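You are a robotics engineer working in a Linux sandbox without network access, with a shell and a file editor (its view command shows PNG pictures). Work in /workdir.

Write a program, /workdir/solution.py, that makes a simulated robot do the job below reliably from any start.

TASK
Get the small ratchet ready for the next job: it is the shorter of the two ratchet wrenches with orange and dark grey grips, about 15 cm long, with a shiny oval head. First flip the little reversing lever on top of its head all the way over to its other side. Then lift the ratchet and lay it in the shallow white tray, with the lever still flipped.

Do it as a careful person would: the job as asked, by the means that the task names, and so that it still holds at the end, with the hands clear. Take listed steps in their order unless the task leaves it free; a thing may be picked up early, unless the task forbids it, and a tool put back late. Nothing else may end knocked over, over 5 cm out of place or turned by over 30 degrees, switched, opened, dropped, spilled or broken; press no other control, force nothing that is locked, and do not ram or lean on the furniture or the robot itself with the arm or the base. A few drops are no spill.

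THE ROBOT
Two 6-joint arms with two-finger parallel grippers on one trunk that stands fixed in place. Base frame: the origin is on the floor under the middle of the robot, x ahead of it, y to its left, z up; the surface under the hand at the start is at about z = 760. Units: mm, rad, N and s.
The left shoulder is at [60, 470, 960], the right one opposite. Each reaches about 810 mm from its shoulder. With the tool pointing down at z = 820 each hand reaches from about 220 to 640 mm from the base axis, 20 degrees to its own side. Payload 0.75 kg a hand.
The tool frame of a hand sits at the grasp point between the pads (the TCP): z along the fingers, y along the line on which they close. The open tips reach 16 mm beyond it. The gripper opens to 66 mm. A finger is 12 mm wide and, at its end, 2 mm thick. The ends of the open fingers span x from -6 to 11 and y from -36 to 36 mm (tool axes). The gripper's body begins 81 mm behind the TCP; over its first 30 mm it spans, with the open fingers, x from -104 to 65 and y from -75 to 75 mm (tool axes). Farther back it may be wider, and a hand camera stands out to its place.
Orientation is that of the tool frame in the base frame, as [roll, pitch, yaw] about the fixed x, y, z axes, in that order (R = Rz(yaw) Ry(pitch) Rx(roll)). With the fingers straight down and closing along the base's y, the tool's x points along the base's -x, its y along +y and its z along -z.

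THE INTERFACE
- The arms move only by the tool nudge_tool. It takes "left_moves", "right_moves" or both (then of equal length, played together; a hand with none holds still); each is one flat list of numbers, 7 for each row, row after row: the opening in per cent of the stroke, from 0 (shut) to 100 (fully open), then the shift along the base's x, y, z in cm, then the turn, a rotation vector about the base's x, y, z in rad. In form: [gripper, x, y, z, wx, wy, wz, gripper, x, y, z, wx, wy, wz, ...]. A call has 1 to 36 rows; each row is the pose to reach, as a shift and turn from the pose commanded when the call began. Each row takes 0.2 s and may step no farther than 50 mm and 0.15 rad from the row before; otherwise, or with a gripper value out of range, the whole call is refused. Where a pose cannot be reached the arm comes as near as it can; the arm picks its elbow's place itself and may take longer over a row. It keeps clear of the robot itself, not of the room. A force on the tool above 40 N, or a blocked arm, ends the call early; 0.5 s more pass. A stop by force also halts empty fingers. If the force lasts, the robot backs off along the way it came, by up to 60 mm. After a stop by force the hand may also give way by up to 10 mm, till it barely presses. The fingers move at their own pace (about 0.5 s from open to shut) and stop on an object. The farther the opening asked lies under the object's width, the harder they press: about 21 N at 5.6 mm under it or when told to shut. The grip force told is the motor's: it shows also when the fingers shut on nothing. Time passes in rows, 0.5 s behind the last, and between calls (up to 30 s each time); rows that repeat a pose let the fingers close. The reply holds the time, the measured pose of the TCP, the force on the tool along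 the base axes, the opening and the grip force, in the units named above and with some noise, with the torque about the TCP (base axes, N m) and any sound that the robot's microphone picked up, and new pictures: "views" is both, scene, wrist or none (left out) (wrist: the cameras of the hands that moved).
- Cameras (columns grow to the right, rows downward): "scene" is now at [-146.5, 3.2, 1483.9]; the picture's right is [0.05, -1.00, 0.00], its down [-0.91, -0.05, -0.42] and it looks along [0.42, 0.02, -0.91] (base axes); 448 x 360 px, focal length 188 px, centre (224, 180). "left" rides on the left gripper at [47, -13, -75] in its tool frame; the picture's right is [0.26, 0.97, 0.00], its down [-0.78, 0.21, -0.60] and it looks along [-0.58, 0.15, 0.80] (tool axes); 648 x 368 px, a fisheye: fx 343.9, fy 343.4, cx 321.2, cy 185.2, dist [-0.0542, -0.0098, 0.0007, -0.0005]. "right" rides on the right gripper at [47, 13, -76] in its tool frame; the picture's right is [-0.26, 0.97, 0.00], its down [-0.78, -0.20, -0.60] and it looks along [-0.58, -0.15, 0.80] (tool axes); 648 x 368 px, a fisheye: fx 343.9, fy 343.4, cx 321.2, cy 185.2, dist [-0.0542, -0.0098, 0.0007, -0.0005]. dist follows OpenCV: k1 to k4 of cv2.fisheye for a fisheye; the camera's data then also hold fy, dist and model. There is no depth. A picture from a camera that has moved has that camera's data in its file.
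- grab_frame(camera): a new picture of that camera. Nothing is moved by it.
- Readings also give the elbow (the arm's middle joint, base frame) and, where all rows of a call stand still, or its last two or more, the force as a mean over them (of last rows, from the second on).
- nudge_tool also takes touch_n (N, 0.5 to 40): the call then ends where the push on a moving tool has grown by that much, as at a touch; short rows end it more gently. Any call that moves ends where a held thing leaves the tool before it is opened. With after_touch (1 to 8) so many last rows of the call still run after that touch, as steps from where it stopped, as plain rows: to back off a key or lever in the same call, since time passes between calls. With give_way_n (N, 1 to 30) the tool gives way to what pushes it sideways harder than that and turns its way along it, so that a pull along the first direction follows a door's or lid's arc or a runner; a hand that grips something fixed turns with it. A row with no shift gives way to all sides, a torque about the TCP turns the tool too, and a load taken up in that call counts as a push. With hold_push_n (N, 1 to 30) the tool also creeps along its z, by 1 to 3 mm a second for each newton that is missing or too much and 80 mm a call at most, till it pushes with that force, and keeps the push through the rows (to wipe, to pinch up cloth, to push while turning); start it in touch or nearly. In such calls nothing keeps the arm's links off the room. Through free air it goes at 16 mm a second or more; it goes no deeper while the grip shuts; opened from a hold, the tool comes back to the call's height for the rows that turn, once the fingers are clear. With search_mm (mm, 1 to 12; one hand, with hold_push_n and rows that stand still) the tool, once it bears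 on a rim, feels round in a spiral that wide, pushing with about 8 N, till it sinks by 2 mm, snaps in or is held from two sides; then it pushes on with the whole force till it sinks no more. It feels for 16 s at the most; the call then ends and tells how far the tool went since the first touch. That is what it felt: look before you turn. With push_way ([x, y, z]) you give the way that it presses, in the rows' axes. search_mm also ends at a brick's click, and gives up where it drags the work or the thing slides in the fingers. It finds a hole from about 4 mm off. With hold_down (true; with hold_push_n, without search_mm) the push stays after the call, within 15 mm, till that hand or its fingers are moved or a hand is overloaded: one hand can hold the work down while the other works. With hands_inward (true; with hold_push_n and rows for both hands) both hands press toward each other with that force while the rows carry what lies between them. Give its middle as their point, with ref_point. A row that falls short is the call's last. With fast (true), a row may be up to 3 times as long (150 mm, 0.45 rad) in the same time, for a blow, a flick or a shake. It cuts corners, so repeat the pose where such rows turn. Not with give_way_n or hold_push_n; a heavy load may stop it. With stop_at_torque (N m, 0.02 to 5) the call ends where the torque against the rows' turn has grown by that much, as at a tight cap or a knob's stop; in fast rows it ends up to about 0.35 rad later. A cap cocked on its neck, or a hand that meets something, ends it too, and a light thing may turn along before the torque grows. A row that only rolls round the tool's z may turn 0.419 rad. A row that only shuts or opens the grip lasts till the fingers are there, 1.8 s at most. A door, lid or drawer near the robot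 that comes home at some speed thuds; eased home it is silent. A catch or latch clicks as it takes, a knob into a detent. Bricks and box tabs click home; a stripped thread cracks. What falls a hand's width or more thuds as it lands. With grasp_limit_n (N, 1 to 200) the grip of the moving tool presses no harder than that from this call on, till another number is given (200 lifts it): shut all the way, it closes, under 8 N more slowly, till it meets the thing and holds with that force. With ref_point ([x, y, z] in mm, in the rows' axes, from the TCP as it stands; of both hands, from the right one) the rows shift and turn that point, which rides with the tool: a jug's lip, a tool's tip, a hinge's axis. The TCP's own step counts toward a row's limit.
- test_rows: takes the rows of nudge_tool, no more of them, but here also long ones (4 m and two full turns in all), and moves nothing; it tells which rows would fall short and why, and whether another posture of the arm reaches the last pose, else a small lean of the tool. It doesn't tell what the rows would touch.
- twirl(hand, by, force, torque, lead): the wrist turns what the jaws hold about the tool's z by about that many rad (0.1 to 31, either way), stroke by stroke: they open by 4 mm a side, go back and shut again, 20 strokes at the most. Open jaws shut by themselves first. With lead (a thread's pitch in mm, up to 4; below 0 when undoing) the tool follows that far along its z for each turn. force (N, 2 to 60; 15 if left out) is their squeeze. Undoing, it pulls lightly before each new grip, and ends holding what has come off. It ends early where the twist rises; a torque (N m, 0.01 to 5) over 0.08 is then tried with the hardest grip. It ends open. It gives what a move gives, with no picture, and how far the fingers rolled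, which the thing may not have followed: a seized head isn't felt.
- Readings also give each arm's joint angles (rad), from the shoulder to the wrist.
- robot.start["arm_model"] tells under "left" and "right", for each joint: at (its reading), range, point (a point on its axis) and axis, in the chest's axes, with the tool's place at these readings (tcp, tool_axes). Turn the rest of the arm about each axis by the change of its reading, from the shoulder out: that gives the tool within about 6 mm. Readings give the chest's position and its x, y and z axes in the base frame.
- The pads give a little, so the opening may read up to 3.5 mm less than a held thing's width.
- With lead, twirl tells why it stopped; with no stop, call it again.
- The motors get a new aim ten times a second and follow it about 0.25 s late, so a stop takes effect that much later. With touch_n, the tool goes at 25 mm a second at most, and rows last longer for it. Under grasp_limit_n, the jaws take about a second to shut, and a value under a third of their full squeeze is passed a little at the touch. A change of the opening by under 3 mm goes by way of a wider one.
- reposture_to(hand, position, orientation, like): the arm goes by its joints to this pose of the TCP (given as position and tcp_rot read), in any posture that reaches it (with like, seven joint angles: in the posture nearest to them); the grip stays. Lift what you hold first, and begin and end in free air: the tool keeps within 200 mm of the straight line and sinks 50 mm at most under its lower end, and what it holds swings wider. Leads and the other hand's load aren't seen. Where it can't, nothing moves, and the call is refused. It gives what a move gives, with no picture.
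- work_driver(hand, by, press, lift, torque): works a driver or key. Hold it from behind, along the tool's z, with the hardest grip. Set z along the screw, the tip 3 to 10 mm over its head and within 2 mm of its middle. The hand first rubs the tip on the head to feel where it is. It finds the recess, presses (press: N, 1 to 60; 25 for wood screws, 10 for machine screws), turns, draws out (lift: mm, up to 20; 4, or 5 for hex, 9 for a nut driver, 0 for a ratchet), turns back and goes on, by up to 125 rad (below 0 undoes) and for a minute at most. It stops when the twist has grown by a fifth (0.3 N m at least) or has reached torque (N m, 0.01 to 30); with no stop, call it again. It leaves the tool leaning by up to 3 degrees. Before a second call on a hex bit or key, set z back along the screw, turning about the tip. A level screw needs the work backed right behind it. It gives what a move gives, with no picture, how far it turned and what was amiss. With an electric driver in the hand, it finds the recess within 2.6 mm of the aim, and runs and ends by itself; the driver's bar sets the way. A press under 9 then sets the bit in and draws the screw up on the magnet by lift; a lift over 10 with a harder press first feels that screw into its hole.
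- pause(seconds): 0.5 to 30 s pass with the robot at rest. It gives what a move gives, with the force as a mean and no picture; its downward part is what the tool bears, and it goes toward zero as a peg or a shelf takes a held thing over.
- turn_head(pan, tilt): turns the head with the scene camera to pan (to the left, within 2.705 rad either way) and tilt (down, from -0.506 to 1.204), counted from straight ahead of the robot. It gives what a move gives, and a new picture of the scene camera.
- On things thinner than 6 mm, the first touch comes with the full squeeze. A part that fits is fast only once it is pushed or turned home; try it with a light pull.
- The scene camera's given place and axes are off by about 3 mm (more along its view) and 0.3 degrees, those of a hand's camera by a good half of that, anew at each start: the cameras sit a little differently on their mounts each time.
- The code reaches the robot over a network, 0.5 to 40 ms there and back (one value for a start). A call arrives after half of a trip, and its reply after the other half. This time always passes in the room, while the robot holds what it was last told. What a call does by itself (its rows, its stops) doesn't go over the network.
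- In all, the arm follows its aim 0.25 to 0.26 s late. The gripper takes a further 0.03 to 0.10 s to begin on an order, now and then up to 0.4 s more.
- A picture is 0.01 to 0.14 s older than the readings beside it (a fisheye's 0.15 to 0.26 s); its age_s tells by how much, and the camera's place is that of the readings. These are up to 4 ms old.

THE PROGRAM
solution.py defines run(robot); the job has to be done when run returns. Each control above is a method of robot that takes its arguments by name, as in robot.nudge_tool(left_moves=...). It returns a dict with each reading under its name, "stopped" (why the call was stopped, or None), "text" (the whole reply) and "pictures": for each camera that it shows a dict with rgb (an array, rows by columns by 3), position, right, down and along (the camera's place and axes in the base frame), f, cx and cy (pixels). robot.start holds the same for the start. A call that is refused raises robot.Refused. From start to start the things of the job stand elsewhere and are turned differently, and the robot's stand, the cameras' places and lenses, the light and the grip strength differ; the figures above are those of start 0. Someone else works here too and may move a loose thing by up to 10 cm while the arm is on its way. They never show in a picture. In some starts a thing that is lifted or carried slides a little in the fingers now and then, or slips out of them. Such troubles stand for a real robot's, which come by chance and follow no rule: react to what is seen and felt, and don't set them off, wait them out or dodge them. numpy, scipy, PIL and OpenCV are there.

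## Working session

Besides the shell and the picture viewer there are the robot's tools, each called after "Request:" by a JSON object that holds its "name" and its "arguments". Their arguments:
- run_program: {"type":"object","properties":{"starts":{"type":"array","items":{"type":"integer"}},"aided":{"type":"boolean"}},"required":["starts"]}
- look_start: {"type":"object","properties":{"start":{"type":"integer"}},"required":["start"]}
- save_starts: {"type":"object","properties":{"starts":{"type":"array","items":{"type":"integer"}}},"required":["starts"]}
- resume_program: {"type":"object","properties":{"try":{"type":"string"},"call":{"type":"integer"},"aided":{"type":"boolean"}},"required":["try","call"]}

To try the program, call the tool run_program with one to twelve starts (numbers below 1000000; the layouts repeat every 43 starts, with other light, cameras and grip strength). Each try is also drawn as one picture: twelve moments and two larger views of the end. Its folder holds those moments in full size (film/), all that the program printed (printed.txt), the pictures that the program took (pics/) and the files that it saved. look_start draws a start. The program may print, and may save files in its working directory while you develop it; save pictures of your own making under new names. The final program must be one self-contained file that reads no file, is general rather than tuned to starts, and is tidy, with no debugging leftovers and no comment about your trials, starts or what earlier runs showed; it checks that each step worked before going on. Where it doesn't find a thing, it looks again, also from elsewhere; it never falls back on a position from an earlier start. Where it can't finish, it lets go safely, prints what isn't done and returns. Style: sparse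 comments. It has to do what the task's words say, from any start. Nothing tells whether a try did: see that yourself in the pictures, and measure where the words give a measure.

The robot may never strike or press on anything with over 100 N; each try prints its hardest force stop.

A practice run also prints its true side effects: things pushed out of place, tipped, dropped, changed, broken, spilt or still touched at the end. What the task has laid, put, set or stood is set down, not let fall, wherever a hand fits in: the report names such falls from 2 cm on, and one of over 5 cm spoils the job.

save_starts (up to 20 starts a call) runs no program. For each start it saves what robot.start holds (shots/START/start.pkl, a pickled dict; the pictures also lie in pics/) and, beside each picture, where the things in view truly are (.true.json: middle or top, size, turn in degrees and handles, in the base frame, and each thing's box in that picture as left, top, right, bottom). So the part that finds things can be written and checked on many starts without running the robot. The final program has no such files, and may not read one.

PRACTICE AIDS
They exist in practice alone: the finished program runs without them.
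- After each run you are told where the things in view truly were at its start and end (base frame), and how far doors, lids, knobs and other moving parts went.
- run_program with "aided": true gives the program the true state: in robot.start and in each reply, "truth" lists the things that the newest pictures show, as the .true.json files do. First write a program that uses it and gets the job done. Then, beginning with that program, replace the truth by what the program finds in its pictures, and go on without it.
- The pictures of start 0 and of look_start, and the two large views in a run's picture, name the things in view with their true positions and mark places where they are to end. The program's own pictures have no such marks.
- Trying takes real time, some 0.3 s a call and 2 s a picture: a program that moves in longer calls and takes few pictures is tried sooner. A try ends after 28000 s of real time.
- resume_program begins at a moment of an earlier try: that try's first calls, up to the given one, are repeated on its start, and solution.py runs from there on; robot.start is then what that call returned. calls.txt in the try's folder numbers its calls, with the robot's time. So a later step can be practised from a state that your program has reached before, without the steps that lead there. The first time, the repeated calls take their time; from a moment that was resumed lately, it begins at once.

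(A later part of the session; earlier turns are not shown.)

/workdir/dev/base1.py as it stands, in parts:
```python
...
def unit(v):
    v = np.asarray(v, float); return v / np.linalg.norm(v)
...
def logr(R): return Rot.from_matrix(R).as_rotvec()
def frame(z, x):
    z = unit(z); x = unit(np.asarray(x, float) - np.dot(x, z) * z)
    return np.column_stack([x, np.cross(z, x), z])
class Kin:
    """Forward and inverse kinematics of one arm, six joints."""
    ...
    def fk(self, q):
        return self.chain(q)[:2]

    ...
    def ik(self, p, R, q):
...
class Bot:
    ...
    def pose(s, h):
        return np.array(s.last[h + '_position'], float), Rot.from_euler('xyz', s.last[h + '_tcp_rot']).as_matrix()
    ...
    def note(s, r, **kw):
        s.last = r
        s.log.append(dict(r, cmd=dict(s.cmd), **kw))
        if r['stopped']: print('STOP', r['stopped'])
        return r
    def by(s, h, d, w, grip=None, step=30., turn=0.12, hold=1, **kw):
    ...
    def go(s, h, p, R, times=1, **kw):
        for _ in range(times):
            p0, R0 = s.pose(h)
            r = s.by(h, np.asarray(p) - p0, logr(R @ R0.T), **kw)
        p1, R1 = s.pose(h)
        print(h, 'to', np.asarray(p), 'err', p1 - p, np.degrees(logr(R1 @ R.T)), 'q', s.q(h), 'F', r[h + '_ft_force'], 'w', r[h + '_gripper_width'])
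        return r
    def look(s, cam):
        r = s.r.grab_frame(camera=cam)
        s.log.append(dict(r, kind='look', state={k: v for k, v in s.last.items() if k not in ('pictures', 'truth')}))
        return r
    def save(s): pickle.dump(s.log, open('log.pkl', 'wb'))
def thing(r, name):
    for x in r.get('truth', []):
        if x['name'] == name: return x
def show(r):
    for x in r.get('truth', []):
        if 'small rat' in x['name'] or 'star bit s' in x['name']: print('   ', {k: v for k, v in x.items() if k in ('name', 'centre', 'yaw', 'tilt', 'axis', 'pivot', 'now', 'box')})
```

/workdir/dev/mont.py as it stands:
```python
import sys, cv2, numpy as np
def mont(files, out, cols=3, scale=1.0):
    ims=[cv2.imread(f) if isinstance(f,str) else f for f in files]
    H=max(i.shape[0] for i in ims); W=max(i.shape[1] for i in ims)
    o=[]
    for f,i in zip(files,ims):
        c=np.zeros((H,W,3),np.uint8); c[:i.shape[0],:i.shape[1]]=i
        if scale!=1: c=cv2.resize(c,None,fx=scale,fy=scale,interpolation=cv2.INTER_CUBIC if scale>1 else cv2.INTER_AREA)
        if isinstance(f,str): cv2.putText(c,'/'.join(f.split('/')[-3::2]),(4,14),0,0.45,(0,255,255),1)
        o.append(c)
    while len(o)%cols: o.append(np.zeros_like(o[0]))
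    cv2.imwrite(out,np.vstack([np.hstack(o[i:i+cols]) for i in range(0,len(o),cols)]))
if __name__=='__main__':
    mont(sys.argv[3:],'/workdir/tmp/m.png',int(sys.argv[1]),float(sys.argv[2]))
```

View /workdir/tmp/m.png

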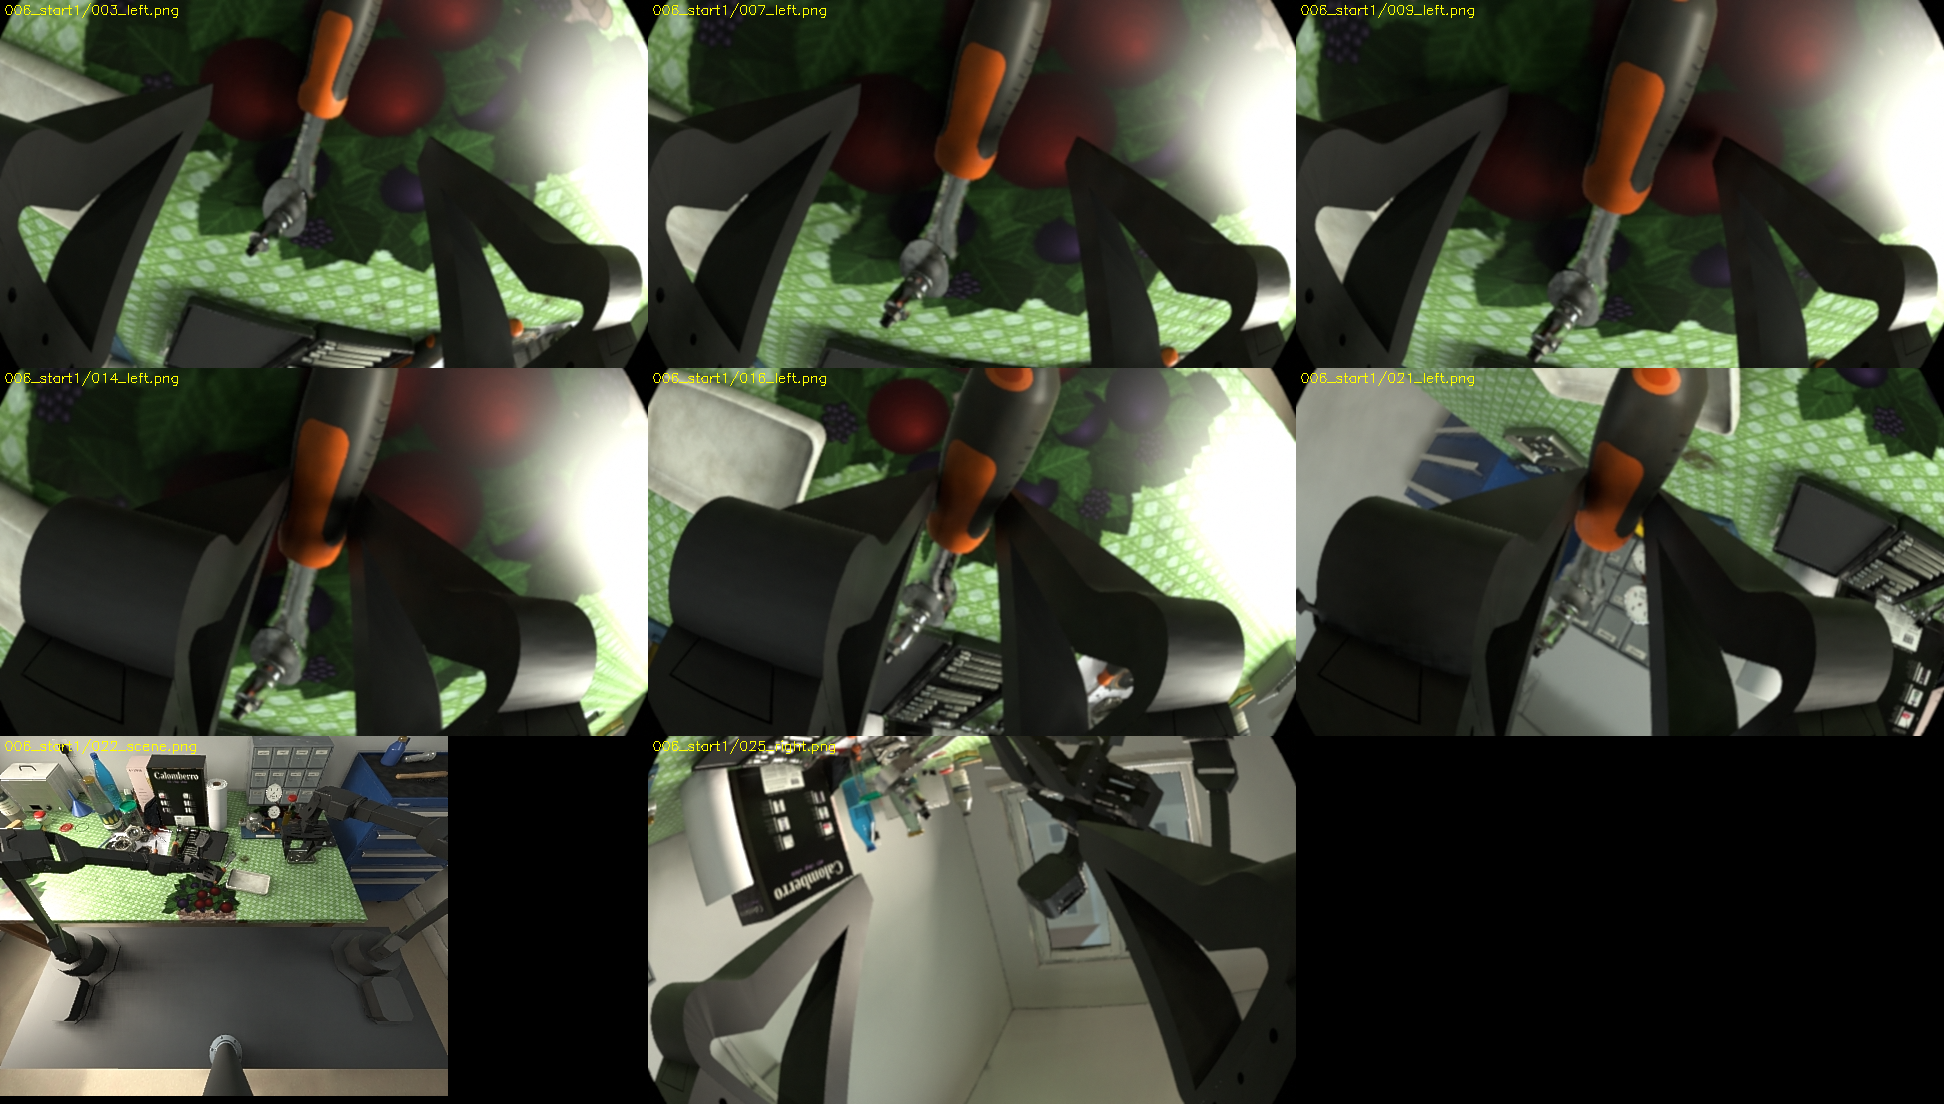

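```bash
cd /workdir/dev && cat >> base1.py <<'EOF'
def iks(K, p, R):
    out = []
    w = p - 200 * R[:, 2] - K.point[1]
    q1 = np.arctan2(w[1], w[0]) * K.axis[0][2]
    for q5, q6 in ((0, 1), (0, -1), (1.6, 1), (-1.6, 1), (1.6, -1), (-1.6, -1), (2.8, 0.8), (-2.8, 0.8)):
        q = K.ik(p, R, [q1, 0.3, 1.5, q5, q6, 0])
        if q is None:
            for q7 in (2, -2):
                q = K.ik(p, R, [q1, 0.3, 1.5, q5, q6, q7])
                if q is not None: break
        if q is not None and (q > K.lo).all() and (q < K.hi).all() and not any(np.abs(q - o).max() < .05 for o in out): out.append(q)
    return out
def jgo(b, K, h, q1, grip=None):
    q0 = b.q(h)
    p0, R0 = b.cmd[h]
    n = int(np.ceil(np.abs(q1 - q0).max() / 0.07))
    if grip is not None: b.grip[h] = grip
    P = [K.fk(q0 + (q1 - q0) * i / n) for i in range(1, n + 1)]
    pm, Rm = K.fk(q0)
    while P:
        part, P = P[:30], P[30:]
        rows = []
        for p, R in part + part[-1:]:
            rows += [b.grip[h], *((p - pm) / 10), *logr(R @ Rm.T)]
        b.cmd[h] = (b.cmd[h][0] + p - pm, R @ Rm.T @ b.cmd[h][1])
        pm, Rm = p, R
        r = b.note(b.r.nudge_tool(**{h + '_moves': [float(x) for x in rows]}), kind='move', hand=h)
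        if 'out of reach' in r['text']: print([l for l in r['text'].split('\n') if 'out of reach' in l])
    print('jgo', h, q1, b.q(h))
def repo(b, K, h, q):
    p, R = K.fk(q)
    r = b.r.reposture_to(hand=h, position=p.tolist(), orientation=Rot.from_matrix(R).as_euler('xyz').tolist(), like=np.insert(q, 2, 0).tolist())
    t0 = b.last['t']
    b.cmd[h] = (p, R)
    b.note(r, kind='repo', hand=h)
    print('repo', h, q, b.q(h), r['t'] - t0, b.pose(h)[0] - p)
EOF
cat > t1.py <<'EOF'
exec(open('base1.py').read())
st=pickle.load(open('../shots/1/start.pkl','rb'))
KL,KR=Kin(st,'left'),Kin(st,'right')
for z in ([0,-1,0],[0.3,-1,0],[0.6,-0.8,0]):
  for x in ([0,0,1],[0,0,-1],[1,0,0],[-1,0,0]):
    print('L',z,x,iks(KL,np.array([380,30,920.]),frame(z,x)))
for z in ([0,1,0],[0,1,-.7],[0.6,0.8,0]):
  for x in ([0,0,1],[0,0,-1],[1,0,0],[-1,0,0]):
    print('R',z,x,iks(KR,np.array([380,-10,920.]),frame(z,x)))
EOF
python3 t1.py
```

```text
L [0, -1, 0] [0, 0, 1] [array([0.64, 0.64, 1.89, 2.12, 1.22, 0.51]), array([ 0.64,  0.64,  1.89, -1.02, -1.22, -2.63])]
L [0, -1, 0] [0, 0, -1] [array([ 0.64,  0.64,  1.89,  2.12,  1.22, -2.63]), array([ 0.64,  0.64,  1.89, -1.02, -1.22,  0.51])]
L [0, -1, 0] [1, 0, 0] [array([ 0.64,  0.64,  1.89, -1.02, -1.22, -1.06]), array([0.64, 0.64, 1.89, 2.12, 1.22, 2.08])]
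L [0, -1, 0] [-1, 0, 0] [array([ 0.64,  0.64,  1.89,  2.12,  1.22, -1.06]), array([ 0.64,  0.64,  1.89, -1.02, -1.22,  2.09])]
L [0.3, -1, 0] [0, 0, 1] [array([0.76, 0.57, 2.05, 2.56, 1.12, 0.28]), array([ 0.76,  0.57,  2.05, -0.58, -1.13, -2.86])]
L [0.3, -1, 0] [0, 0, -1] [array([ 0.76,  0.57,  2.05,  2.56,  1.12, -2.86]), array([ 0.76,  0.57,  2.05, -0.58, -1.12,  0.28])]
L [0.3, -1, 0] [1, 0, 0] [array([0.76, 0.57, 2.05, 2.56, 1.12, 1.85]), array([ 0.76,  0.57,  2.05, -0.58, -1.12, -1.29])]
L [0.3, -1, 0] [-1, 0, 0] [array([ 0.76,  0.57,  2.05,  2.56,  1.12, -1.29]), array([ 0.76,  0.57,  2.05, -0.59, -1.12,  1.85])]
L [0.6, -0.8, 0] [0, 0, 1] []
L [0.6, -0.8, 0] [0, 0, -1] [array([ 0.95,  0.54,  2.12,  0.03, -1.09, -0.01])]
L [0.6, -0.8, 0] [1, 0, 0] [array([ 0.95,  0.54,  2.12,  0.03, -1.09, -1.58])]
L [0.6, -0.8, 0] [-1, 0, 0] [array([ 0.95,  0.54,  2.12,  0.03, -1.09,  1.56])]
R [0, 1, 0] [0, 0, 1] [array([0.68, 0.66, 1.83, 2.15, 1.18, 0.53]), array([ 0.68,  0.66,  1.83, -0.99, -1.18, -2.61])]
R [0, 1, 0] [0, 0, -1] [array([ 0.68,  0.66,  1.83,  2.15,  1.18, -2.61]), array([ 0.68,  0.66,  1.83, -1.  , -1.18,  0.53])]
R [0, 1, 0] [1, 0, 0] [array([ 0.68,  0.66,  1.83, -0.99, -1.18, -1.04]), array([0.68, 0.66, 1.83, 2.15, 1.18, 2.1 ])]
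R [0, 1, 0] [-1, 0, 0] [array([ 0.68,  0.66,  1.83,  2.15,  1.18, -1.04]), array([ 0.68,  0.66,  1.83, -1.  , -1.18,  2.1 ])]
R [0, 1, -0.7] [0, 0, 1] [array([0.75, 0.46, 1.7 , 1.3 , 0.67, 1.35]), array([ 0.75,  0.46,  1.7 , -1.84, -0.67, -1.79])]
R [0, 1, -0.7] [0, 0, -1] [array([ 0.75,  0.46,  1.7 ,  1.3 ,  0.67, -1.79]), array([ 0.75,  0.46,  1.7 , -1.84, -0.67,  1.36])]
R [0, 1, -0.7] [1, 0, 0] [array([0.75, 0.46, 1.7 , 1.3 , 0.67, 2.92]), array([ 0.75,  0.46,  1.7 , -1.84, -0.67, -0.22])]
R [0, 1, -0.7] [-1, 0, 0] [array([ 0.75,  0.46,  1.7 ,  1.3 ,  0.67, -0.22]), array([ 0.75,  0.46,  1.7 , -1.84, -0.67,  2.93])]
R [0.6, 0.8, 0] [0, 0, 1] []
R [0.6, 0.8, 0] [0, 0, -1] [array([ 0.98,  0.57,  2.05,  0.06, -1.05, -0.03])]
R [0.6, 0.8, 0] [1, 0, 0] [array([ 0.98,  0.57,  2.05,  0.07, -1.05, -1.6 ])]
R [0.6, 0.8, 0] [-1, 0, 0] [array([ 0.98,  0.57,  2.05,  0.06, -1.05,  1.54])]
```

```bash
cd /workdir/dev && cat > e3.py <<'EOF'
def run(robot):
    b = Bot(robot)
    try: main(b, robot)
    finally: b.save()
def main(b, robot):
    KL, KR = Kin(robot.start, 'left'), Kin(robot.start, 'right')
    t = thing(robot.start, 'small ratchet'); print(t)
    c = np.array(t['centre']); a = np.radians(t['yaw']); ax = np.array([np.cos(a), np.sin(a), 0])
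    R = frame([0, 0, -1], ax)
    g = c - 12 * ax
    b.go('left', g + [0, 0, 25], R, 2, grip=60); b.look('left')
    r = b.by('left', [0, 0, -40], [0, 0, 0], touch_n=8, step=5); print(b.pose('left')[0])
    b.look('left')
    r = b.by('left', [0, 0, 0], [0, 0, 0], grip=0, hold=3); print(r['text']); show(b.look('left'))
    b.go('left', g + [0, 0, 150], R, 1); show(b.look('left'))
    jgo(b, KL, 'left', np.array([0.64, 0.64, 1.89, -1.02, -1.22, 0.51]))
    r = b.look('left'); show(r)
    repo(b, KR, 'right', iks(KR, np.array([380, -80, 960.]), frame([0, 1, -.7], [0, 0, 1]))[0])
    r = b.look('right'); show(r)
    lv = thing(r, 'small ratchet reverse lever')
    T = np.array(lv['pivot'])
    camp = np.array([47, 13, -76.]); along = unit([-0.58, -0.15, 0.80])
    for z, x, dist in (([0, 1, 0], [0, 0, 1], 125), ([0, 1, 0.3], [0, 0, 1], 125), ([0, 1, -.5], [0, 0, 1], 125), ([0, 1, 0], [-1, 0, 0], 125), ([0.7, 1, 0], [-1, 0, 0], 125), ([0.3, 1, 0], [1, 0, 0], 125), ([0, 1, 0], [1, 0, 0], 125),([-.5, 1, 0], [1, 0, 0], 125), ([0, 1, -.7], [0, 0, -1], 125)):
        Rr = frame(z, x)
        p = T - Rr @ (camp + along * dist)
        sol = iks(KR, p, Rr)
        if not sol: print('none', z, x); continue
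        q = min(sol, key=lambda q: np.abs(q - b.q('right')).sum())
        b.by('right', -50 * b.pose('right')[1][:, 2], [0, 0, 0])
        q2 = KR.ik(p - 50 * Rr[:, 2], Rr, q)
        jgo(b, KR, 'right', q2)
        b.go('right', p, Rr, 2); show(b.look('right'))
EOF
cat base1.py e3.py > ../solution.py
```

```text
(no output)
```

Request:
{"name": "run_program", "arguments": {"starts": [1], "aided": true}}

```text
start 1: the program crashed; ended at 17 s after 14 calls; force stops 0; side effects: small ratchet is still touched; picture: runs/007_start1/film.png
truly, at the start (base frame, mm): small ratchet middle [395.0, 74.0, 771.0], turned -179.0 degrees; spares tray top [441.0, -108.0, 763.0], turned 76.0 degrees; star bit socket middle [454.0, 65.0, 791.0], turned -179.0 degrees; small ratchet drive middle [454.0, 71.0, 779.0], turned to 0.0 degrees (shut 0.0, open 360.0); spares tray middle [441.0, -108.0, 771.0], turned 76.0 degrees; long spline bit middle [618.0, 179.0, 774.0], turned -102.0 degrees; long spline bit middle [633.0, 175.0, 774.0], turned -102.0 degrees; spinner handle middle [635.0, 356.0, 772.0], turned 100.0 degrees; long hex bit middle [648.0, 173.0, 774.0], turned -102.0 degrees; long hex bit middle [664.0, 169.0, 774.0], turned -102.0 degrees; big ratchet middle [713.0, 256.0, 778.0], turned 177.0 degrees; long star bit middle [701.0, 161.0, 774.0], turned -102.0 degrees; bit case middle [706.0, 166.0, 770.0], turned -102.0 degrees; long star bit middle [718.0, 158.0, 774.0], turned -102.0 degrees; worn sealing ring middle [642.0, 422.0, 769.0], turned -90.0 degrees; bit case lid middle [682.0, 52.0, 772.0], turned to 180.0 degrees (shut 0.0, open 180.0)
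truly, at the end (base frame, mm): small ratchet middle [524.0, 24.0, 858.0], turned 149.0 degrees; spares tray top [441.0, -108.0, 763.0], turned 76.0 degrees; small ratchet drive middle [549.0, 6.0, 909.0], turned to 0.0 degrees (shut 0.0, open 360.0); star bit socket middle [539.0, 8.0, 918.0], turned 149.0 degrees; bit case catch middle [656.0, -5.0, 785.0], turned to -0.0 degrees (shut 0.0, open 25.0); bit case lid middle [682.0, 52.0, 772.0], turned to 180.0 degrees (shut 0.0, open 180.0); spares tray middle [441.0, -108.0, 771.0], turned 76.0 degrees; long spline bit middle [618.0, 179.0, 774.0], turned -102.0 degrees; long spline bit middle [633.0, 175.0, 774.0], turned -102.0 degrees; long hex bit middle [648.0, 173.0, 774.0], turned -102.0 degrees; long hex bit middle [664.0, 169.0, 774.0], turned -102.0 degrees; long star bit middle [701.0, 161.0, 774.0], turned -102.0 degrees; bit case middle [706.0, 166.0, 770.0], turned -102.0 degrees; short hex bit middle [731.0, 131.0, 774.0], turned -102.0 degrees; long star bit middle [718.0, 158.0, 774.0], turned -102.0 degrees; short hex bit middle [747.0, 128.0, 774.0], turned -102.0 degrees
truly, parts that move: small ratchet drive turns from 0 (shut) to 360 (open) degrees: 0 at the start, 0 to 0 on the way, 0 at the end; bit case lid turns from 0 (shut) to 180 (open) degrees: 180 at the start, 180 to 180 on the way, 180 at the end; bit case catch turns from 0 (shut) to 25 (open) degrees: -0 at the start, -0 to -0 on the way, -0 at the end
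axes: [[1.0, 0.0, 0.0], [0.0, 1.0, 0.0], [0.0, 0.0, 1.0]]
head pan, tilt: [0.002, 1.061]
    {'name': 'small ratchet', 'centre': [395.0, 70.0, 771.0], 'yaw': -178.0, 'tilt': 29}
    {'name': 'small ratchet drive', 'centre': [454.0, 67.0, 779.0], 'axis': [0.01, -0.48, 0.88], 'pivot': [454.0, 68.0, 776.0], 'now': 0.0}
    {'name': 'star bit socket', 'centre': [454.0, 60.0, 791.0], 'yaw': -178.0, 'tilt': 29}
left to [407.    74.21 921.  ] err [ -0.2   -0.21 -20.  ] [ 1.79  1.35 -0.13] q [ 0.85  0.7   1.04 -0.    1.44  0.87] F [-2.2, 1.7, -11.3] w 10.6
    {'name': 'small ratchet', 'centre': [395.0, 70.0, 893.0], 'yaw': -177.0, 'tilt': 31}
    {'name': 'small ratchet drive', 'centre': [455.0, 69.0, 900.0], 'axis': [0.03, -0.51, 0.86], 'pivot': [455.0, 70.0, 897.0], 'now': 0.0}
    {'name': 'star bit socket', 'centre': [455.0, 62.0, 911.0], 'yaw': -177.0, 'tilt': 31}
["left hand out of reach, approached as far as the arm can: row 21 (row 21: the arm can't take that pose from this posture; short by 5.0 mm and 0.07 rad)"]
["left hand out of reach, approached as far as the arm can: row 1 (row 1: the arm can't take that pose from this posture; short by 9.0 mm and 0.052 rad)"]
jgo left [ 0.64  0.64  1.89 -1.02 -1.22  0.51] [ 0.73  0.68  1.48  0.35  0.07 -0.2 ]
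    {'name': 'small ratchet', 'centre': [523.0, 25.0, 857.0], 'yaw': 149.0, 'tilt': 52}
    {'name': 'small ratchet drive', 'centre': [549.0, 6.0, 908.0], 'axis': [-0.77, 0.14, 0.62], 'pivot': [552.0, 6.0, 906.0], 'now': 0.0}
    {'name': 'star bit socket', 'centre': [539.0, 8.0, 916.0], 'yaw': 149.0, 'tilt': 52}
repo right [0.62 0.27 1.86 1.23 0.79 1.35] [0.62 0.27 1.86 1.23 0.79 1.35] 2.1999999999999993 [-1.6  0.3 -2. ]
    {'name': 'small ratchet', 'centre': [524.0, 24.0, 858.0], 'yaw': 149.0, 'tilt': 52}
    {'name': 'small ratchet drive', 'centre': [549.0, 6.0, 909.0], 'axis': [-0.77, 0.16, 0.62], 'pivot': [552.0, 6.0, 907.0], 'now': 0.0}
    {'name': 'star bit socket', 'centre': [539.0, 8.0, 918.0], 'yaw': 149.0, 'tilt': 52}
Traceback (most recent call last):
  File "solution.py", line 135, in run
    try: main(b, robot)
         ~~~~^^^^^^^^^^
  File "solution.py", line 153, in main
    T = np.array(lv['pivot'])
                 ~~^^^^^^^^^
TypeError: 'NoneType' object is not subscriptable
```

```bash
cd /workdir/dev && sed -i "s/    jgo(b, KL, 'left', np.array(\[0.64/    repo(b, KL, 'left', np.array([0.64/; s/        jgo(b, KR, 'right', q2)/        repo(b, KR, 'right', q2)/" e3.py && cat base1.py e3.py > ../solution.py
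```

```text
(no output)
```

Request:
{"name": "run_program", "arguments": {"starts": [1], "aided": true}}

```text
start 1: the program crashed; ended at 9 s after 10 calls; force stops 0; side effects: small ratchet is still touched; picture: runs/008_start1/film.png
truly, at the start (base frame, mm): small ratchet middle [395.0, 74.0, 771.0], turned -179.0 degrees; spares tray top [441.0, -108.0, 763.0], turned 76.0 degrees; star bit socket middle [454.0, 65.0, 791.0], turned -179.0 degrees; small ratchet drive middle [454.0, 71.0, 779.0], turned to 0.0 degrees (shut 0.0, open 360.0); spares tray middle [441.0, -108.0, 771.0], turned 76.0 degrees; long spline bit middle [618.0, 179.0, 774.0], turned -102.0 degrees; long spline bit middle [633.0, 175.0, 774.0], turned -102.0 degrees; spinner handle middle [635.0, 356.0, 772.0], turned 100.0 degrees; long hex bit middle [648.0, 173.0, 774.0], turned -102.0 degrees; long hex bit middle [664.0, 169.0, 774.0], turned -102.0 degrees; big ratchet middle [713.0, 256.0, 778.0], turned 177.0 degrees; long star bit middle [701.0, 161.0, 774.0], turned -102.0 degrees; bit case middle [706.0, 166.0, 770.0], turned -102.0 degrees; long star bit middle [718.0, 158.0, 774.0], turned -102.0 degrees; worn sealing ring middle [642.0, 422.0, 769.0], turned -90.0 degrees; bit case lid middle [682.0, 52.0, 772.0], turned to 180.0 degrees (shut 0.0, open 180.0)
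truly, at the end (base frame, mm): small ratchet middle [395.0, 71.0, 894.0], turned -177.0 degrees; spares tray top [441.0, -108.0, 763.0], turned 76.0 degrees; small ratchet drive middle [454.0, 69.0, 901.0], turned to 0.0 degrees (shut 0.0, open 360.0); star bit socket middle [455.0, 62.0, 912.0], turned -177.0 degrees; spares tray middle [441.0, -108.0, 771.0], turned 76.0 degrees; long spline bit middle [618.0, 179.0, 774.0], turned -102.0 degrees; long spline bit middle [633.0, 175.0, 774.0], turned -102.0 degrees; bit case catch middle [656.0, -5.0, 785.0], turned to -0.0 degrees (shut 0.0, open 25.0); long hex bit middle [648.0, 173.0, 774.0], turned -102.0 degrees; bit case lid middle [682.0, 52.0, 772.0], turned to 180.0 degrees (shut 0.0, open 180.0); long hex bit middle [664.0, 169.0, 774.0], turned -102.0 degrees; long star bit middle [701.0, 161.0, 774.0], turned -102.0 degrees; bit case middle [706.0, 166.0, 770.0], turned -102.0 degrees; long star bit middle [718.0, 158.0, 774.0], turned -102.0 degrees; short hex bit middle [731.0, 131.0, 774.0], turned -102.0 degrees; spinner handle middle [635.0, 356.0, 772.0], turned 100.0 degrees
truly, parts that move: small ratchet drive turns from 0 (shut) to 360 (open) degrees: 0 at the start, 0 to 0 on the way, 0 at the end; bit case lid turns from 0 (shut) to 180 (open) degrees: 180 at the start, 180 to 180 on the way, 180 at the end; bit case catch turns from 0 (shut) to 25 (open) degrees: -0 at the start, -0 to -0 on the way, -0 at the end
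: [3.0, -2.6, 1.1]
left_mean force: [1.56, -1.07, 0.25]
left_torque: [0.0, 0.06, 0.0]
left_gripper_width: 10.7
left_grip_force: 32.7
left_joint angles: [0.853, 0.829, 0.0, 1.225, -0.002, 1.084, 0.871]
left_elbow: [229.9, 271.9, 1119.9]
right_position: [319.2, -152.2, 1038.6]
right_tcp_rot: [-3.136, -0.011, -3.14]
right_ft_force: [-1.0, 0.4, -0.9]
right_mean force: [-0.93, -0.26, -1.05]
right_torque: [0.09, -0.15, -0.03]
right_gripper_width: 65.7
right_grip_force: 0.0
right_joint angles: [0.885, 0.18, 0.0, 1.412, 0.005, 1.56, 0.881]
right_elbow: [129.1, -384.8, 1245.1]
left joints allow a turn about the tool's z of: [3.84, -2.094]
chest position: [0.1, 0.0, 959.8]
chest axes: [[1.0, 0.0, 0.0], [0.0, 1.0, 0.0], [0.0, 0.0, 1.0]]
head pan, tilt: [0.002, 1.061]
    {'name': 'small ratchet', 'centre': [395.0, 69.0, 771.0], 'yaw': -178.0, 'tilt': 30}
    {'name': 'small ratchet drive', 'centre': [454.0, 66.0, 779.0], 'axis': [0.01, -0.5, 0.86], 'pivot': [454.0, 68.0, 776.0], 'now': 0.0}
    {'name': 'star bit socket', 'centre': [455.0, 59.0, 791.0], 'yaw': -178.0, 'tilt': 30}
left to [407.    74.21 921.  ] err [ -0.7   -0.01 -19.1 ] [1.67 1.24 0.16] q [ 0.85  0.69  1.05 -0.    1.44  0.87] F [-2.5, 2.3, -10.1] w 10.7
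    {'name': 'small ratchet', 'centre': [395.0, 71.0, 894.0], 'yaw': -177.0, 'tilt': 32}
    {'name': 'small ratchet drive', 'centre': [454.0, 69.0, 901.0], 'axis': [0.03, -0.53, 0.85], 'pivot': [454.0, 71.0, 898.0], 'now': 0.0}
    {'name': 'star bit socket', 'centre': [455.0, 62.0, 912.0], 'yaw': -177.0, 'tilt': 32}
Traceback (most recent call last):
  File "solution.py", line 135, in run
    try: main(b, robot)
         ~~~~^^^^^^^^^^
  File "solution.py", line 148, in main
    repo(b, KL, 'left', np.array([0.64, 0.64, 1.89, -1.02, -1.22, 0.51]))
    ~~~~^^^^^^^^^^^^^^^^^^^^^^^^^^^^^^^^^^^^^^^^^^^^^^^^^^^^^^^^^^^^^^^^^
  File "solution.py", line 128, in repo
    r = b.r.reposture_to(hand=h, position=p.tolist(), orientation=Rot.from_matrix(R).as_euler('xyz').tolist(), like=np.insert(q, 2, 0).tolist())
Refused: it found no way there; nothing moved
```

```bash
cd /workdir/dev && cat ../runs/008_start1/calls.txt; cat > e4.py <<'EOF'
def run(robot):
    b = Bot(robot)
    try: main(b, robot)
    finally: b.save()
def main(b, robot):
    st = pickle.load(open('/workdir/shots/1/start.pkl', 'rb'))
    print(robot.start.keys())
    b.grip['left'] = 0
    KL, KR = Kin(st, 'left'), Kin(st, 'right')
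    b.go('right', [330, -300, 1000], frame([0, 0, -1], [-1, 0, 0]))
    for q in ([0.64, 0.64, 1.89, -1.02, -1.22, 0.51], [0.64, 0.64, 1.89, 2.12, 1.22, -2.63], [0.64, 0.54, 1.89, -1.02, -1.12, 0.51], [0.64, 0.64, 1.89, 2.12, 1.22, 0.51]):
        try:
            repo(b, KL, 'left', np.array(q)); break
        except robot.Refused as e:
            print(q, e)
    r = b.look('left'); show(r)
    T = b.pose('left')[0] + b.pose('left')[1] @ [-35, 0, 15]
    camp = np.array([47, 13, -76.]); along = unit([-0.58, -0.15, 0.80])
    for z, x, dist in (([0, 1, 0], [0, 0, 1], 135), ([0, 1, 0.3], [0, 0, 1], 125), ([0, 1, -.5], [0, 0, 1], 125), ([0, 1, 0], [-1, 0, 0], 125), ([0.7, 1, 0], [-1, 0, 0], 125), ([0.3, 1, 0], [1, 0, 0], 125), ([0, 1, 0], [1, 0, 0], 125),([-.5, 1, 0], [1, 0, 0], 125), ([0, 1, -.7], [0, 0, -1], 125)):
        Rr = frame(z, x)
        p = T - Rr @ (camp + along * dist)
        sol = iks(KR, p, Rr)
        if not sol: print('none', z, x); continue
        q = min(sol, key=lambda q: np.abs(q - b.q('right')).sum())
        q2 = KR.ik(p - 70 * Rr[:, 2], Rr, q)
        try: repo(b, KR, 'right', q2)
        except robot.Refused as e:
            print(z, x, q2, e); continue
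        b.go('right', p, Rr, 2); r = b.look('right'); show(r)
        lv = thing(r, 'small ratchet reverse lever')
        if lv: T = np.array(lv['pivot'])
        b.by('right', -70 * b.pose('right')[1][:, 2], [0, 0, 0])
EOF
cat base1.py e4.py > ../solution.py
```

```text
1 2.3 s nudge_tool
2 3.3 s nudge_tool
3 3.3 s grab_frame
4 5.1 s nudge_tool
5 5.1 s grab_frame
6 7.1 s nudge_tool
7 7.1 s grab_frame
8 8.8 s nudge_tool
9 8.8 s grab_frame
```

Request:
{"name": "resume_program", "arguments": {"try": "runs/008_start1", "call": 8, "aided": true}}

```text
start 1: the program ran to its end; ended at 62 s after 47 calls; force stops 3, the hardest at 46 N; side effects: kit tray was pushed out of place; small ratchet is still touched; picture: runs/009_start1/film.png
truly, at the start (base frame, mm): small ratchet middle [395.0, 74.0, 771.0], turned -179.0 degrees; spares tray top [441.0, -108.0, 763.0], turned 76.0 degrees; star bit socket middle [454.0, 65.0, 791.0], turned -179.0 degrees; small ratchet drive middle [454.0, 71.0, 779.0], turned to 0.0 degrees (shut 0.0, open 360.0); spares tray middle [441.0, -108.0, 771.0], turned 76.0 degrees; long spline bit middle [618.0, 179.0, 774.0], turned -102.0 degrees; long spline bit middle [633.0, 175.0, 774.0], turned -102.0 degrees; spinner handle middle [635.0, 356.0, 772.0], turned 100.0 degrees; long hex bit middle [648.0, 173.0, 774.0], turned -102.0 degrees; long hex bit middle [664.0, 169.0, 774.0], turned -102.0 degrees; big ratchet middle [713.0, 256.0, 778.0], turned 177.0 degrees; long star bit middle [701.0, 161.0, 774.0], turned -102.0 degrees; bit case middle [706.0, 166.0, 770.0], turned -102.0 degrees; long star bit middle [718.0, 158.0, 774.0], turned -102.0 degrees; worn sealing ring middle [642.0,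 422.0, 769.0], turned -90.0 degrees; bit case lid middle [682.0, 52.0, 772.0], turned to 180.0 degrees (shut 0.0, open 180.0)
truly, at the end (base frame, mm): small ratchet reverse lever middle [350.0, 11.0, 863.0], turned to -25.0 degrees (shut -25.0, open 25.0); small ratchet middle [357.0, 17.0, 906.0], turned -30.0 degrees; spares tray top [256.0, -102.0, 763.0], turned 72.0 degrees; small ratchet drive middle [359.0, 26.0, 847.0], turned to 0.0 degrees (shut 0.0, open 360.0); small ratchet release button middle [350.0, 12.0, 847.0], slid to -0.0 (shut 0.0, open 3.0); star bit socket middle [366.0, 38.0, 847.0], turned -30.0 degrees; spares tray middle [256.0, -102.0, 771.0], turned 72.0 degrees; bit case catch middle [656.0, -5.0, 785.0], turned to -0.0 degrees (shut 0.0, open 25.0); long spline bit middle [618.0, 179.0, 774.0], turned -102.0 degrees; long spline bit middle [633.0, 175.0, 774.0], turned -102.0 degrees; bit case lid middle [682.0, 52.0, 772.0], turned to 180.0 degrees (shut 0.0, open 180.0); long hex bit middle [648.0, 173.0, 774.0], turned -102.0 degrees; long hex bit middle [664.0, 169.0, 774.0], turned -102.0 degrees; loose bolt middle [581.0, -362.0, 768.0], turned -21.0 degrees; long star bit middle [701.0, 161.0, 774.0], turned -102.0 degrees; bit case middle [706.0, 166.0, 770.0], turned -102.0 degrees
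truly, parts that move: small ratchet drive turns from 0 (shut) to 360 (open) degrees: 0 at the start, 0 to 0 on the way, 0 at the end; bit case lid turns from 0 (shut) to 180 (open) degrees: 180 at the start, 180 to 180 on the way, 180 at the end; bit case catch turns from 0 (shut) to 25 (open) degrees: -0 at the start, -0 to -0 on the way, -0 at the end; small ratchet reverse lever turns from -25 (shut) to 25 (open) degrees: -25 at the start, -25 to -25 on the way, -25 at the end; small ratchet release button slides from 0 (shut) to 3 (open) mm: -0 at the start, -0 to -0 on the way, -0 at the end
 right [0.54 0.77 1.97 2.07 1.37 1.92] [0.54 0.78 1.98 2.08 1.37 1.92] 1.3999999999999986 [-3.84 -0.64 -3.54]
right to [377.54 -11.06 856.24] err [ 0.86  0.46 -1.44] [-0.13  0.17 -0.4 ] q [0.69 0.84 1.79 2.2  1.25 1.98] F [-8.3, -7.0, 7.6] w 65.7
    {'name': 'small ratchet reverse lever', 'centre': [350.0, 11.0, 863.0], 'axis': [0.53, 0.85, 0.0], 'pivot': [352.0, 13.0, 862.0], 'now': -25.0}
    {'name': 'small ratchet', 'centre': [357.0, 17.0, 906.0], 'yaw': -30.0, 'tilt': 90}
    {'name': 'small ratchet release button', 'centre': [350.0, 12.0, 847.0], 'axis': [0.53, 0.85, 0.0], 'now': -0.0}
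    {'name': 'small ratchet drive', 'centre': [359.0, 26.0, 847.0], 'axis': [0.53, 0.85, 0.0], 'pivot': [357.0, 23.0, 847.0], 'now': 0.0}
    {'name': 'star bit socket', 'centre': [366.0, 38.0, 847.0], 'yaw': -30.0, 'tilt': 90}
repo right [0.48 1.02 1.32 1.58 1.56 2.37] [0.48 1.03 1.33 1.58 1.55 2.36] 1.6000000000000014 [-3.41 -0.3  -6.54]
right to [385.6    2.91 856.24] err [-0.1   0.29 -0.64] [-0.27 -0.13  0.25] q [0.62 1.04 1.27 1.67 1.46 2.39] F [-11.0, -10.2, 7.8] w 65.7
    {'name': 'small ratchet reverse lever', 'centre': [350.0, 11.0, 863.0], 'axis': [0.52, 0.85, 0.0], 'pivot': [352.0, 13.0, 861.0], 'now': -25.0}
    {'name': 'small ratchet', 'centre': [357.0, 17.0, 906.0], 'yaw': -30.0, 'tilt': 90}
    {'name': 'small ratchet drive', 'centre': [359.0, 26.0, 847.0], 'axis': [0.52, 0.85, 0.0], 'pivot': [357.0, 23.0, 847.0], 'now': 0.0}
    {'name': 'small ratchet release button', 'centre': [350.0, 12.0, 847.0], 'axis': [0.52, 0.85, 0.0], 'now': -0.0}
    {'name': 'star bit socket', 'centre': [366.0, 38.0, 847.0], 'yaw': -30.0, 'tilt': 90}
repo right [ 0.67  0.34  2.03  1.51  0.7  -2.12] [ 0.67  0.38  2.03  1.51  0.69 -2.12] 4.0 [ -1.44  -2.5  -17.71]
right to [346.24 -21.35 853.87] err [ 0.56  0.55 -0.57] [ 0.17 -0.35 -0.11] q [ 0.78  0.53  1.88  1.65  0.62 -2.2 ] F [-8.4, -8.6, 5.3] w 65.7
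    {'name': 'small ratchet reverse lever', 'centre': [350.0, 11.0, 863.0], 'axis': [0.52, 0.85, 0.0], 'pivot': [352.0, 13.0, 861.0], 'now': -25.0}
    {'name': 'small ratchet', 'centre': [357.0, 17.0, 906.0], 'yaw': -30.0, 'tilt': 90}
    {'name': 'small ratchet release button', 'centre': [350.0, 12.0, 847.0], 'axis': [0.52, 0.85, 0.0], 'now': -0.0}
    {'name': 'small ratchet drive', 'centre': [359.0, 26.0, 847.0], 'axis': [0.52, 0.85, 0.0], 'pivot': [357.0, 24.0, 847.0], 'now': 0.0}
    {'name': 'star bit socket', 'centre': [366.0, 38.0, 847.0], 'yaw': -30.0, 'tilt': 90}
```

```bash
cd /workdir; grep -v '^    ' runs/009_start1/printed.txt | cut -c1-220; python3 dev/mont.py 3 1 $(ls runs/009_start1/pics/*.png | tail -9)
```

```text
dict_keys(['stopped', 'text', 't', 'left_position', 'left_tcp_rot', 'left_ft_force', 'left_torque', 'left_gripper_width', 'left_grip_force', 'left_joint angles', 'left_elbow', 'right_position', 'right_tcp_rot', 'right_ft
right to [ 330 -300 1000] err [-0.4  1.  -1.8] [-0.2   1.03 -0.2 ] q [ 0.56 -0.1   1.89  0.01  1.36  0.56] F [10.6, 7.8, 2.6] w 65.7
[0.64, 0.64, 1.89, -1.02, -1.22, 0.51] it found no way there; nothing moved
[0.64, 0.64, 1.89, 2.12, 1.22, -2.63] it found no way there; nothing moved
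[0.64, 0.54, 1.89, -1.02, -1.12, 0.51] it found no way there; nothing moved
repo left [0.64 0.64 1.89 2.12 1.22 0.51] [0.64 0.66 1.89 2.11 1.21 0.51] 3.0999999999999996 [ -2.25  -0.83 -12.45]
solution.py:135: UserWarning: Gimbal lock detected. Setting third angle to zero since it is not possible to uniquely determine all angles.
  try: main(b, robot)
repo right [0.52 0.64 1.99 2.03 1.33 0.45] [0.52 0.65 1.98 2.02 1.33 0.46] 3.0999999999999996 [-1.65  0.9  -2.43]
right to [385.15 -15.2  902.73] err [-0.45  0.4  -0.73] [-0.07  0.14 -0.3 ] q [0.67 0.71 1.82 2.15 1.21 0.5 ] F [-8.7, -6.3, 6.6] w 65.7
STOP stopped (right hand): the force on the tool passed its limit at 46 N (the readings are from after the stop); the commanded pose is now the measured one
repo right [0.58 0.93 1.95 2.2  1.71 0.23] [0.54 0.72 1.96 2.13 1.52 0.36] 1.1999999999999993 [23.84  4.73 57.46]
STOP stopped in row 4 (right hand): the force on the tool passed its limit at 40 N (the readings are from after the stop); the commanded pose is now the measured one
STOP stopped in row 3 (right hand): the force on the tool passed its limit at 40 N (the readings are from after the stop); the commanded pose is now the measured one
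right to [357.76 -17.38 880.55] err [18.24 -9.52 50.65] [ 3.6  -4.23 -2.11] q [0.68 0.81 1.82 2.34 1.58 0.3 ] F [2.9, 4.7, -0.3] w 65.7
repo right [0.66 0.35 1.98 1.64 0.79 0.95] [0.66 0.39 1.98 1.64 0.79 0.95] 1.9000000000000021 [ -1.06  -1.3  -18.81]
right to [357.76   2.91 896.6 ] err [ 0.64  0.49 -0.  ] [-0.12 -0.04  0.1 ] q [0.78 0.52 1.8  1.73 0.7  0.94] F [-8.6, -10.2, 4.2] w 65.7
repo right [ 0.62  0.68  2.15  2.16  1.39 -1.32] [ 0.62  0.69  2.15  2.16  1.39 -1.31] 2.5000000000000036 [-0.96  0.96 -2.26]
right to [326.46 -11.06 868.76] err [-0.26 -0.14 -2.36] [-0.3   0.23 -0.21] q [ 0.77  0.74  1.97  2.3   1.27 -1.25] F [-6.0, -8.1, 5.8] w 65.7
[0.7, 1, 0] [-1, 0, 0] [ 1.19  0.64  2.33 -2.91  1.41 -1.61] it found no way there; nothing moved
repo right [0.7  0.71 2.23 2.55 1.4  1.69] [0.69 0.71 2.22 2.55 1.39 1.68] 3.0 [ 1.26 -0.37 -1.54]
right to [369.55 -17.38 856.24] err [-0.35 -0.32 -1.94] [0.11 0.62 0.03] q [0.8  0.77 1.99 2.63 1.23 1.76] F [-5.8, -6.8, 8.3] w 65.7
repo right [0.54 0.77 1.97 2.07 1.37 1.92] [0.54 0.78 1.98 2.08 1.37 1.92] 1.3999999999999986 [-3.84 -0.64 -3.54]
right to [377.54 -11.06 856.24] err [ 0.86  0.46 -1.44] [-0.13  0.17 -0.4 ] q [0.69 0.84 1.79 2.2  1.25 1.98] F [-8.3, -7.0, 7.6] w 65.7
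repo right [0.48 1.02 1.32 1.58 1.56 2.37] [0.48 1.03 1.33 1.58 1.55 2.36] 1.6000000000000014 [-3.41 -0.3  -6.54]
right to [385.6    2.91 856.24] err [-0.1   0.29 -0.64] [-0.27 -0.13  0.25] q [0.62 1.04 1.27 1.67 1.46 2.39] F [-11.0, -10.2, 7.8] w 65.7
repo right [ 0.67  0.34  2.03  1.51  0.7  -2.12] [ 0.67  0.38  2.03  1.51  0.69 -2.12] 4.0 [ -1.44  -2.5  -17.71]
right to [346.24 -21.35 853.87] err [ 0.56  0.55 -0.57] [ 0.17 -0.35 -0.11] q [ 0.78  0.53  1.88  1.65  0.62 -2.2 ] F [-8.4, -8.6, 5.3] w 65.7
```

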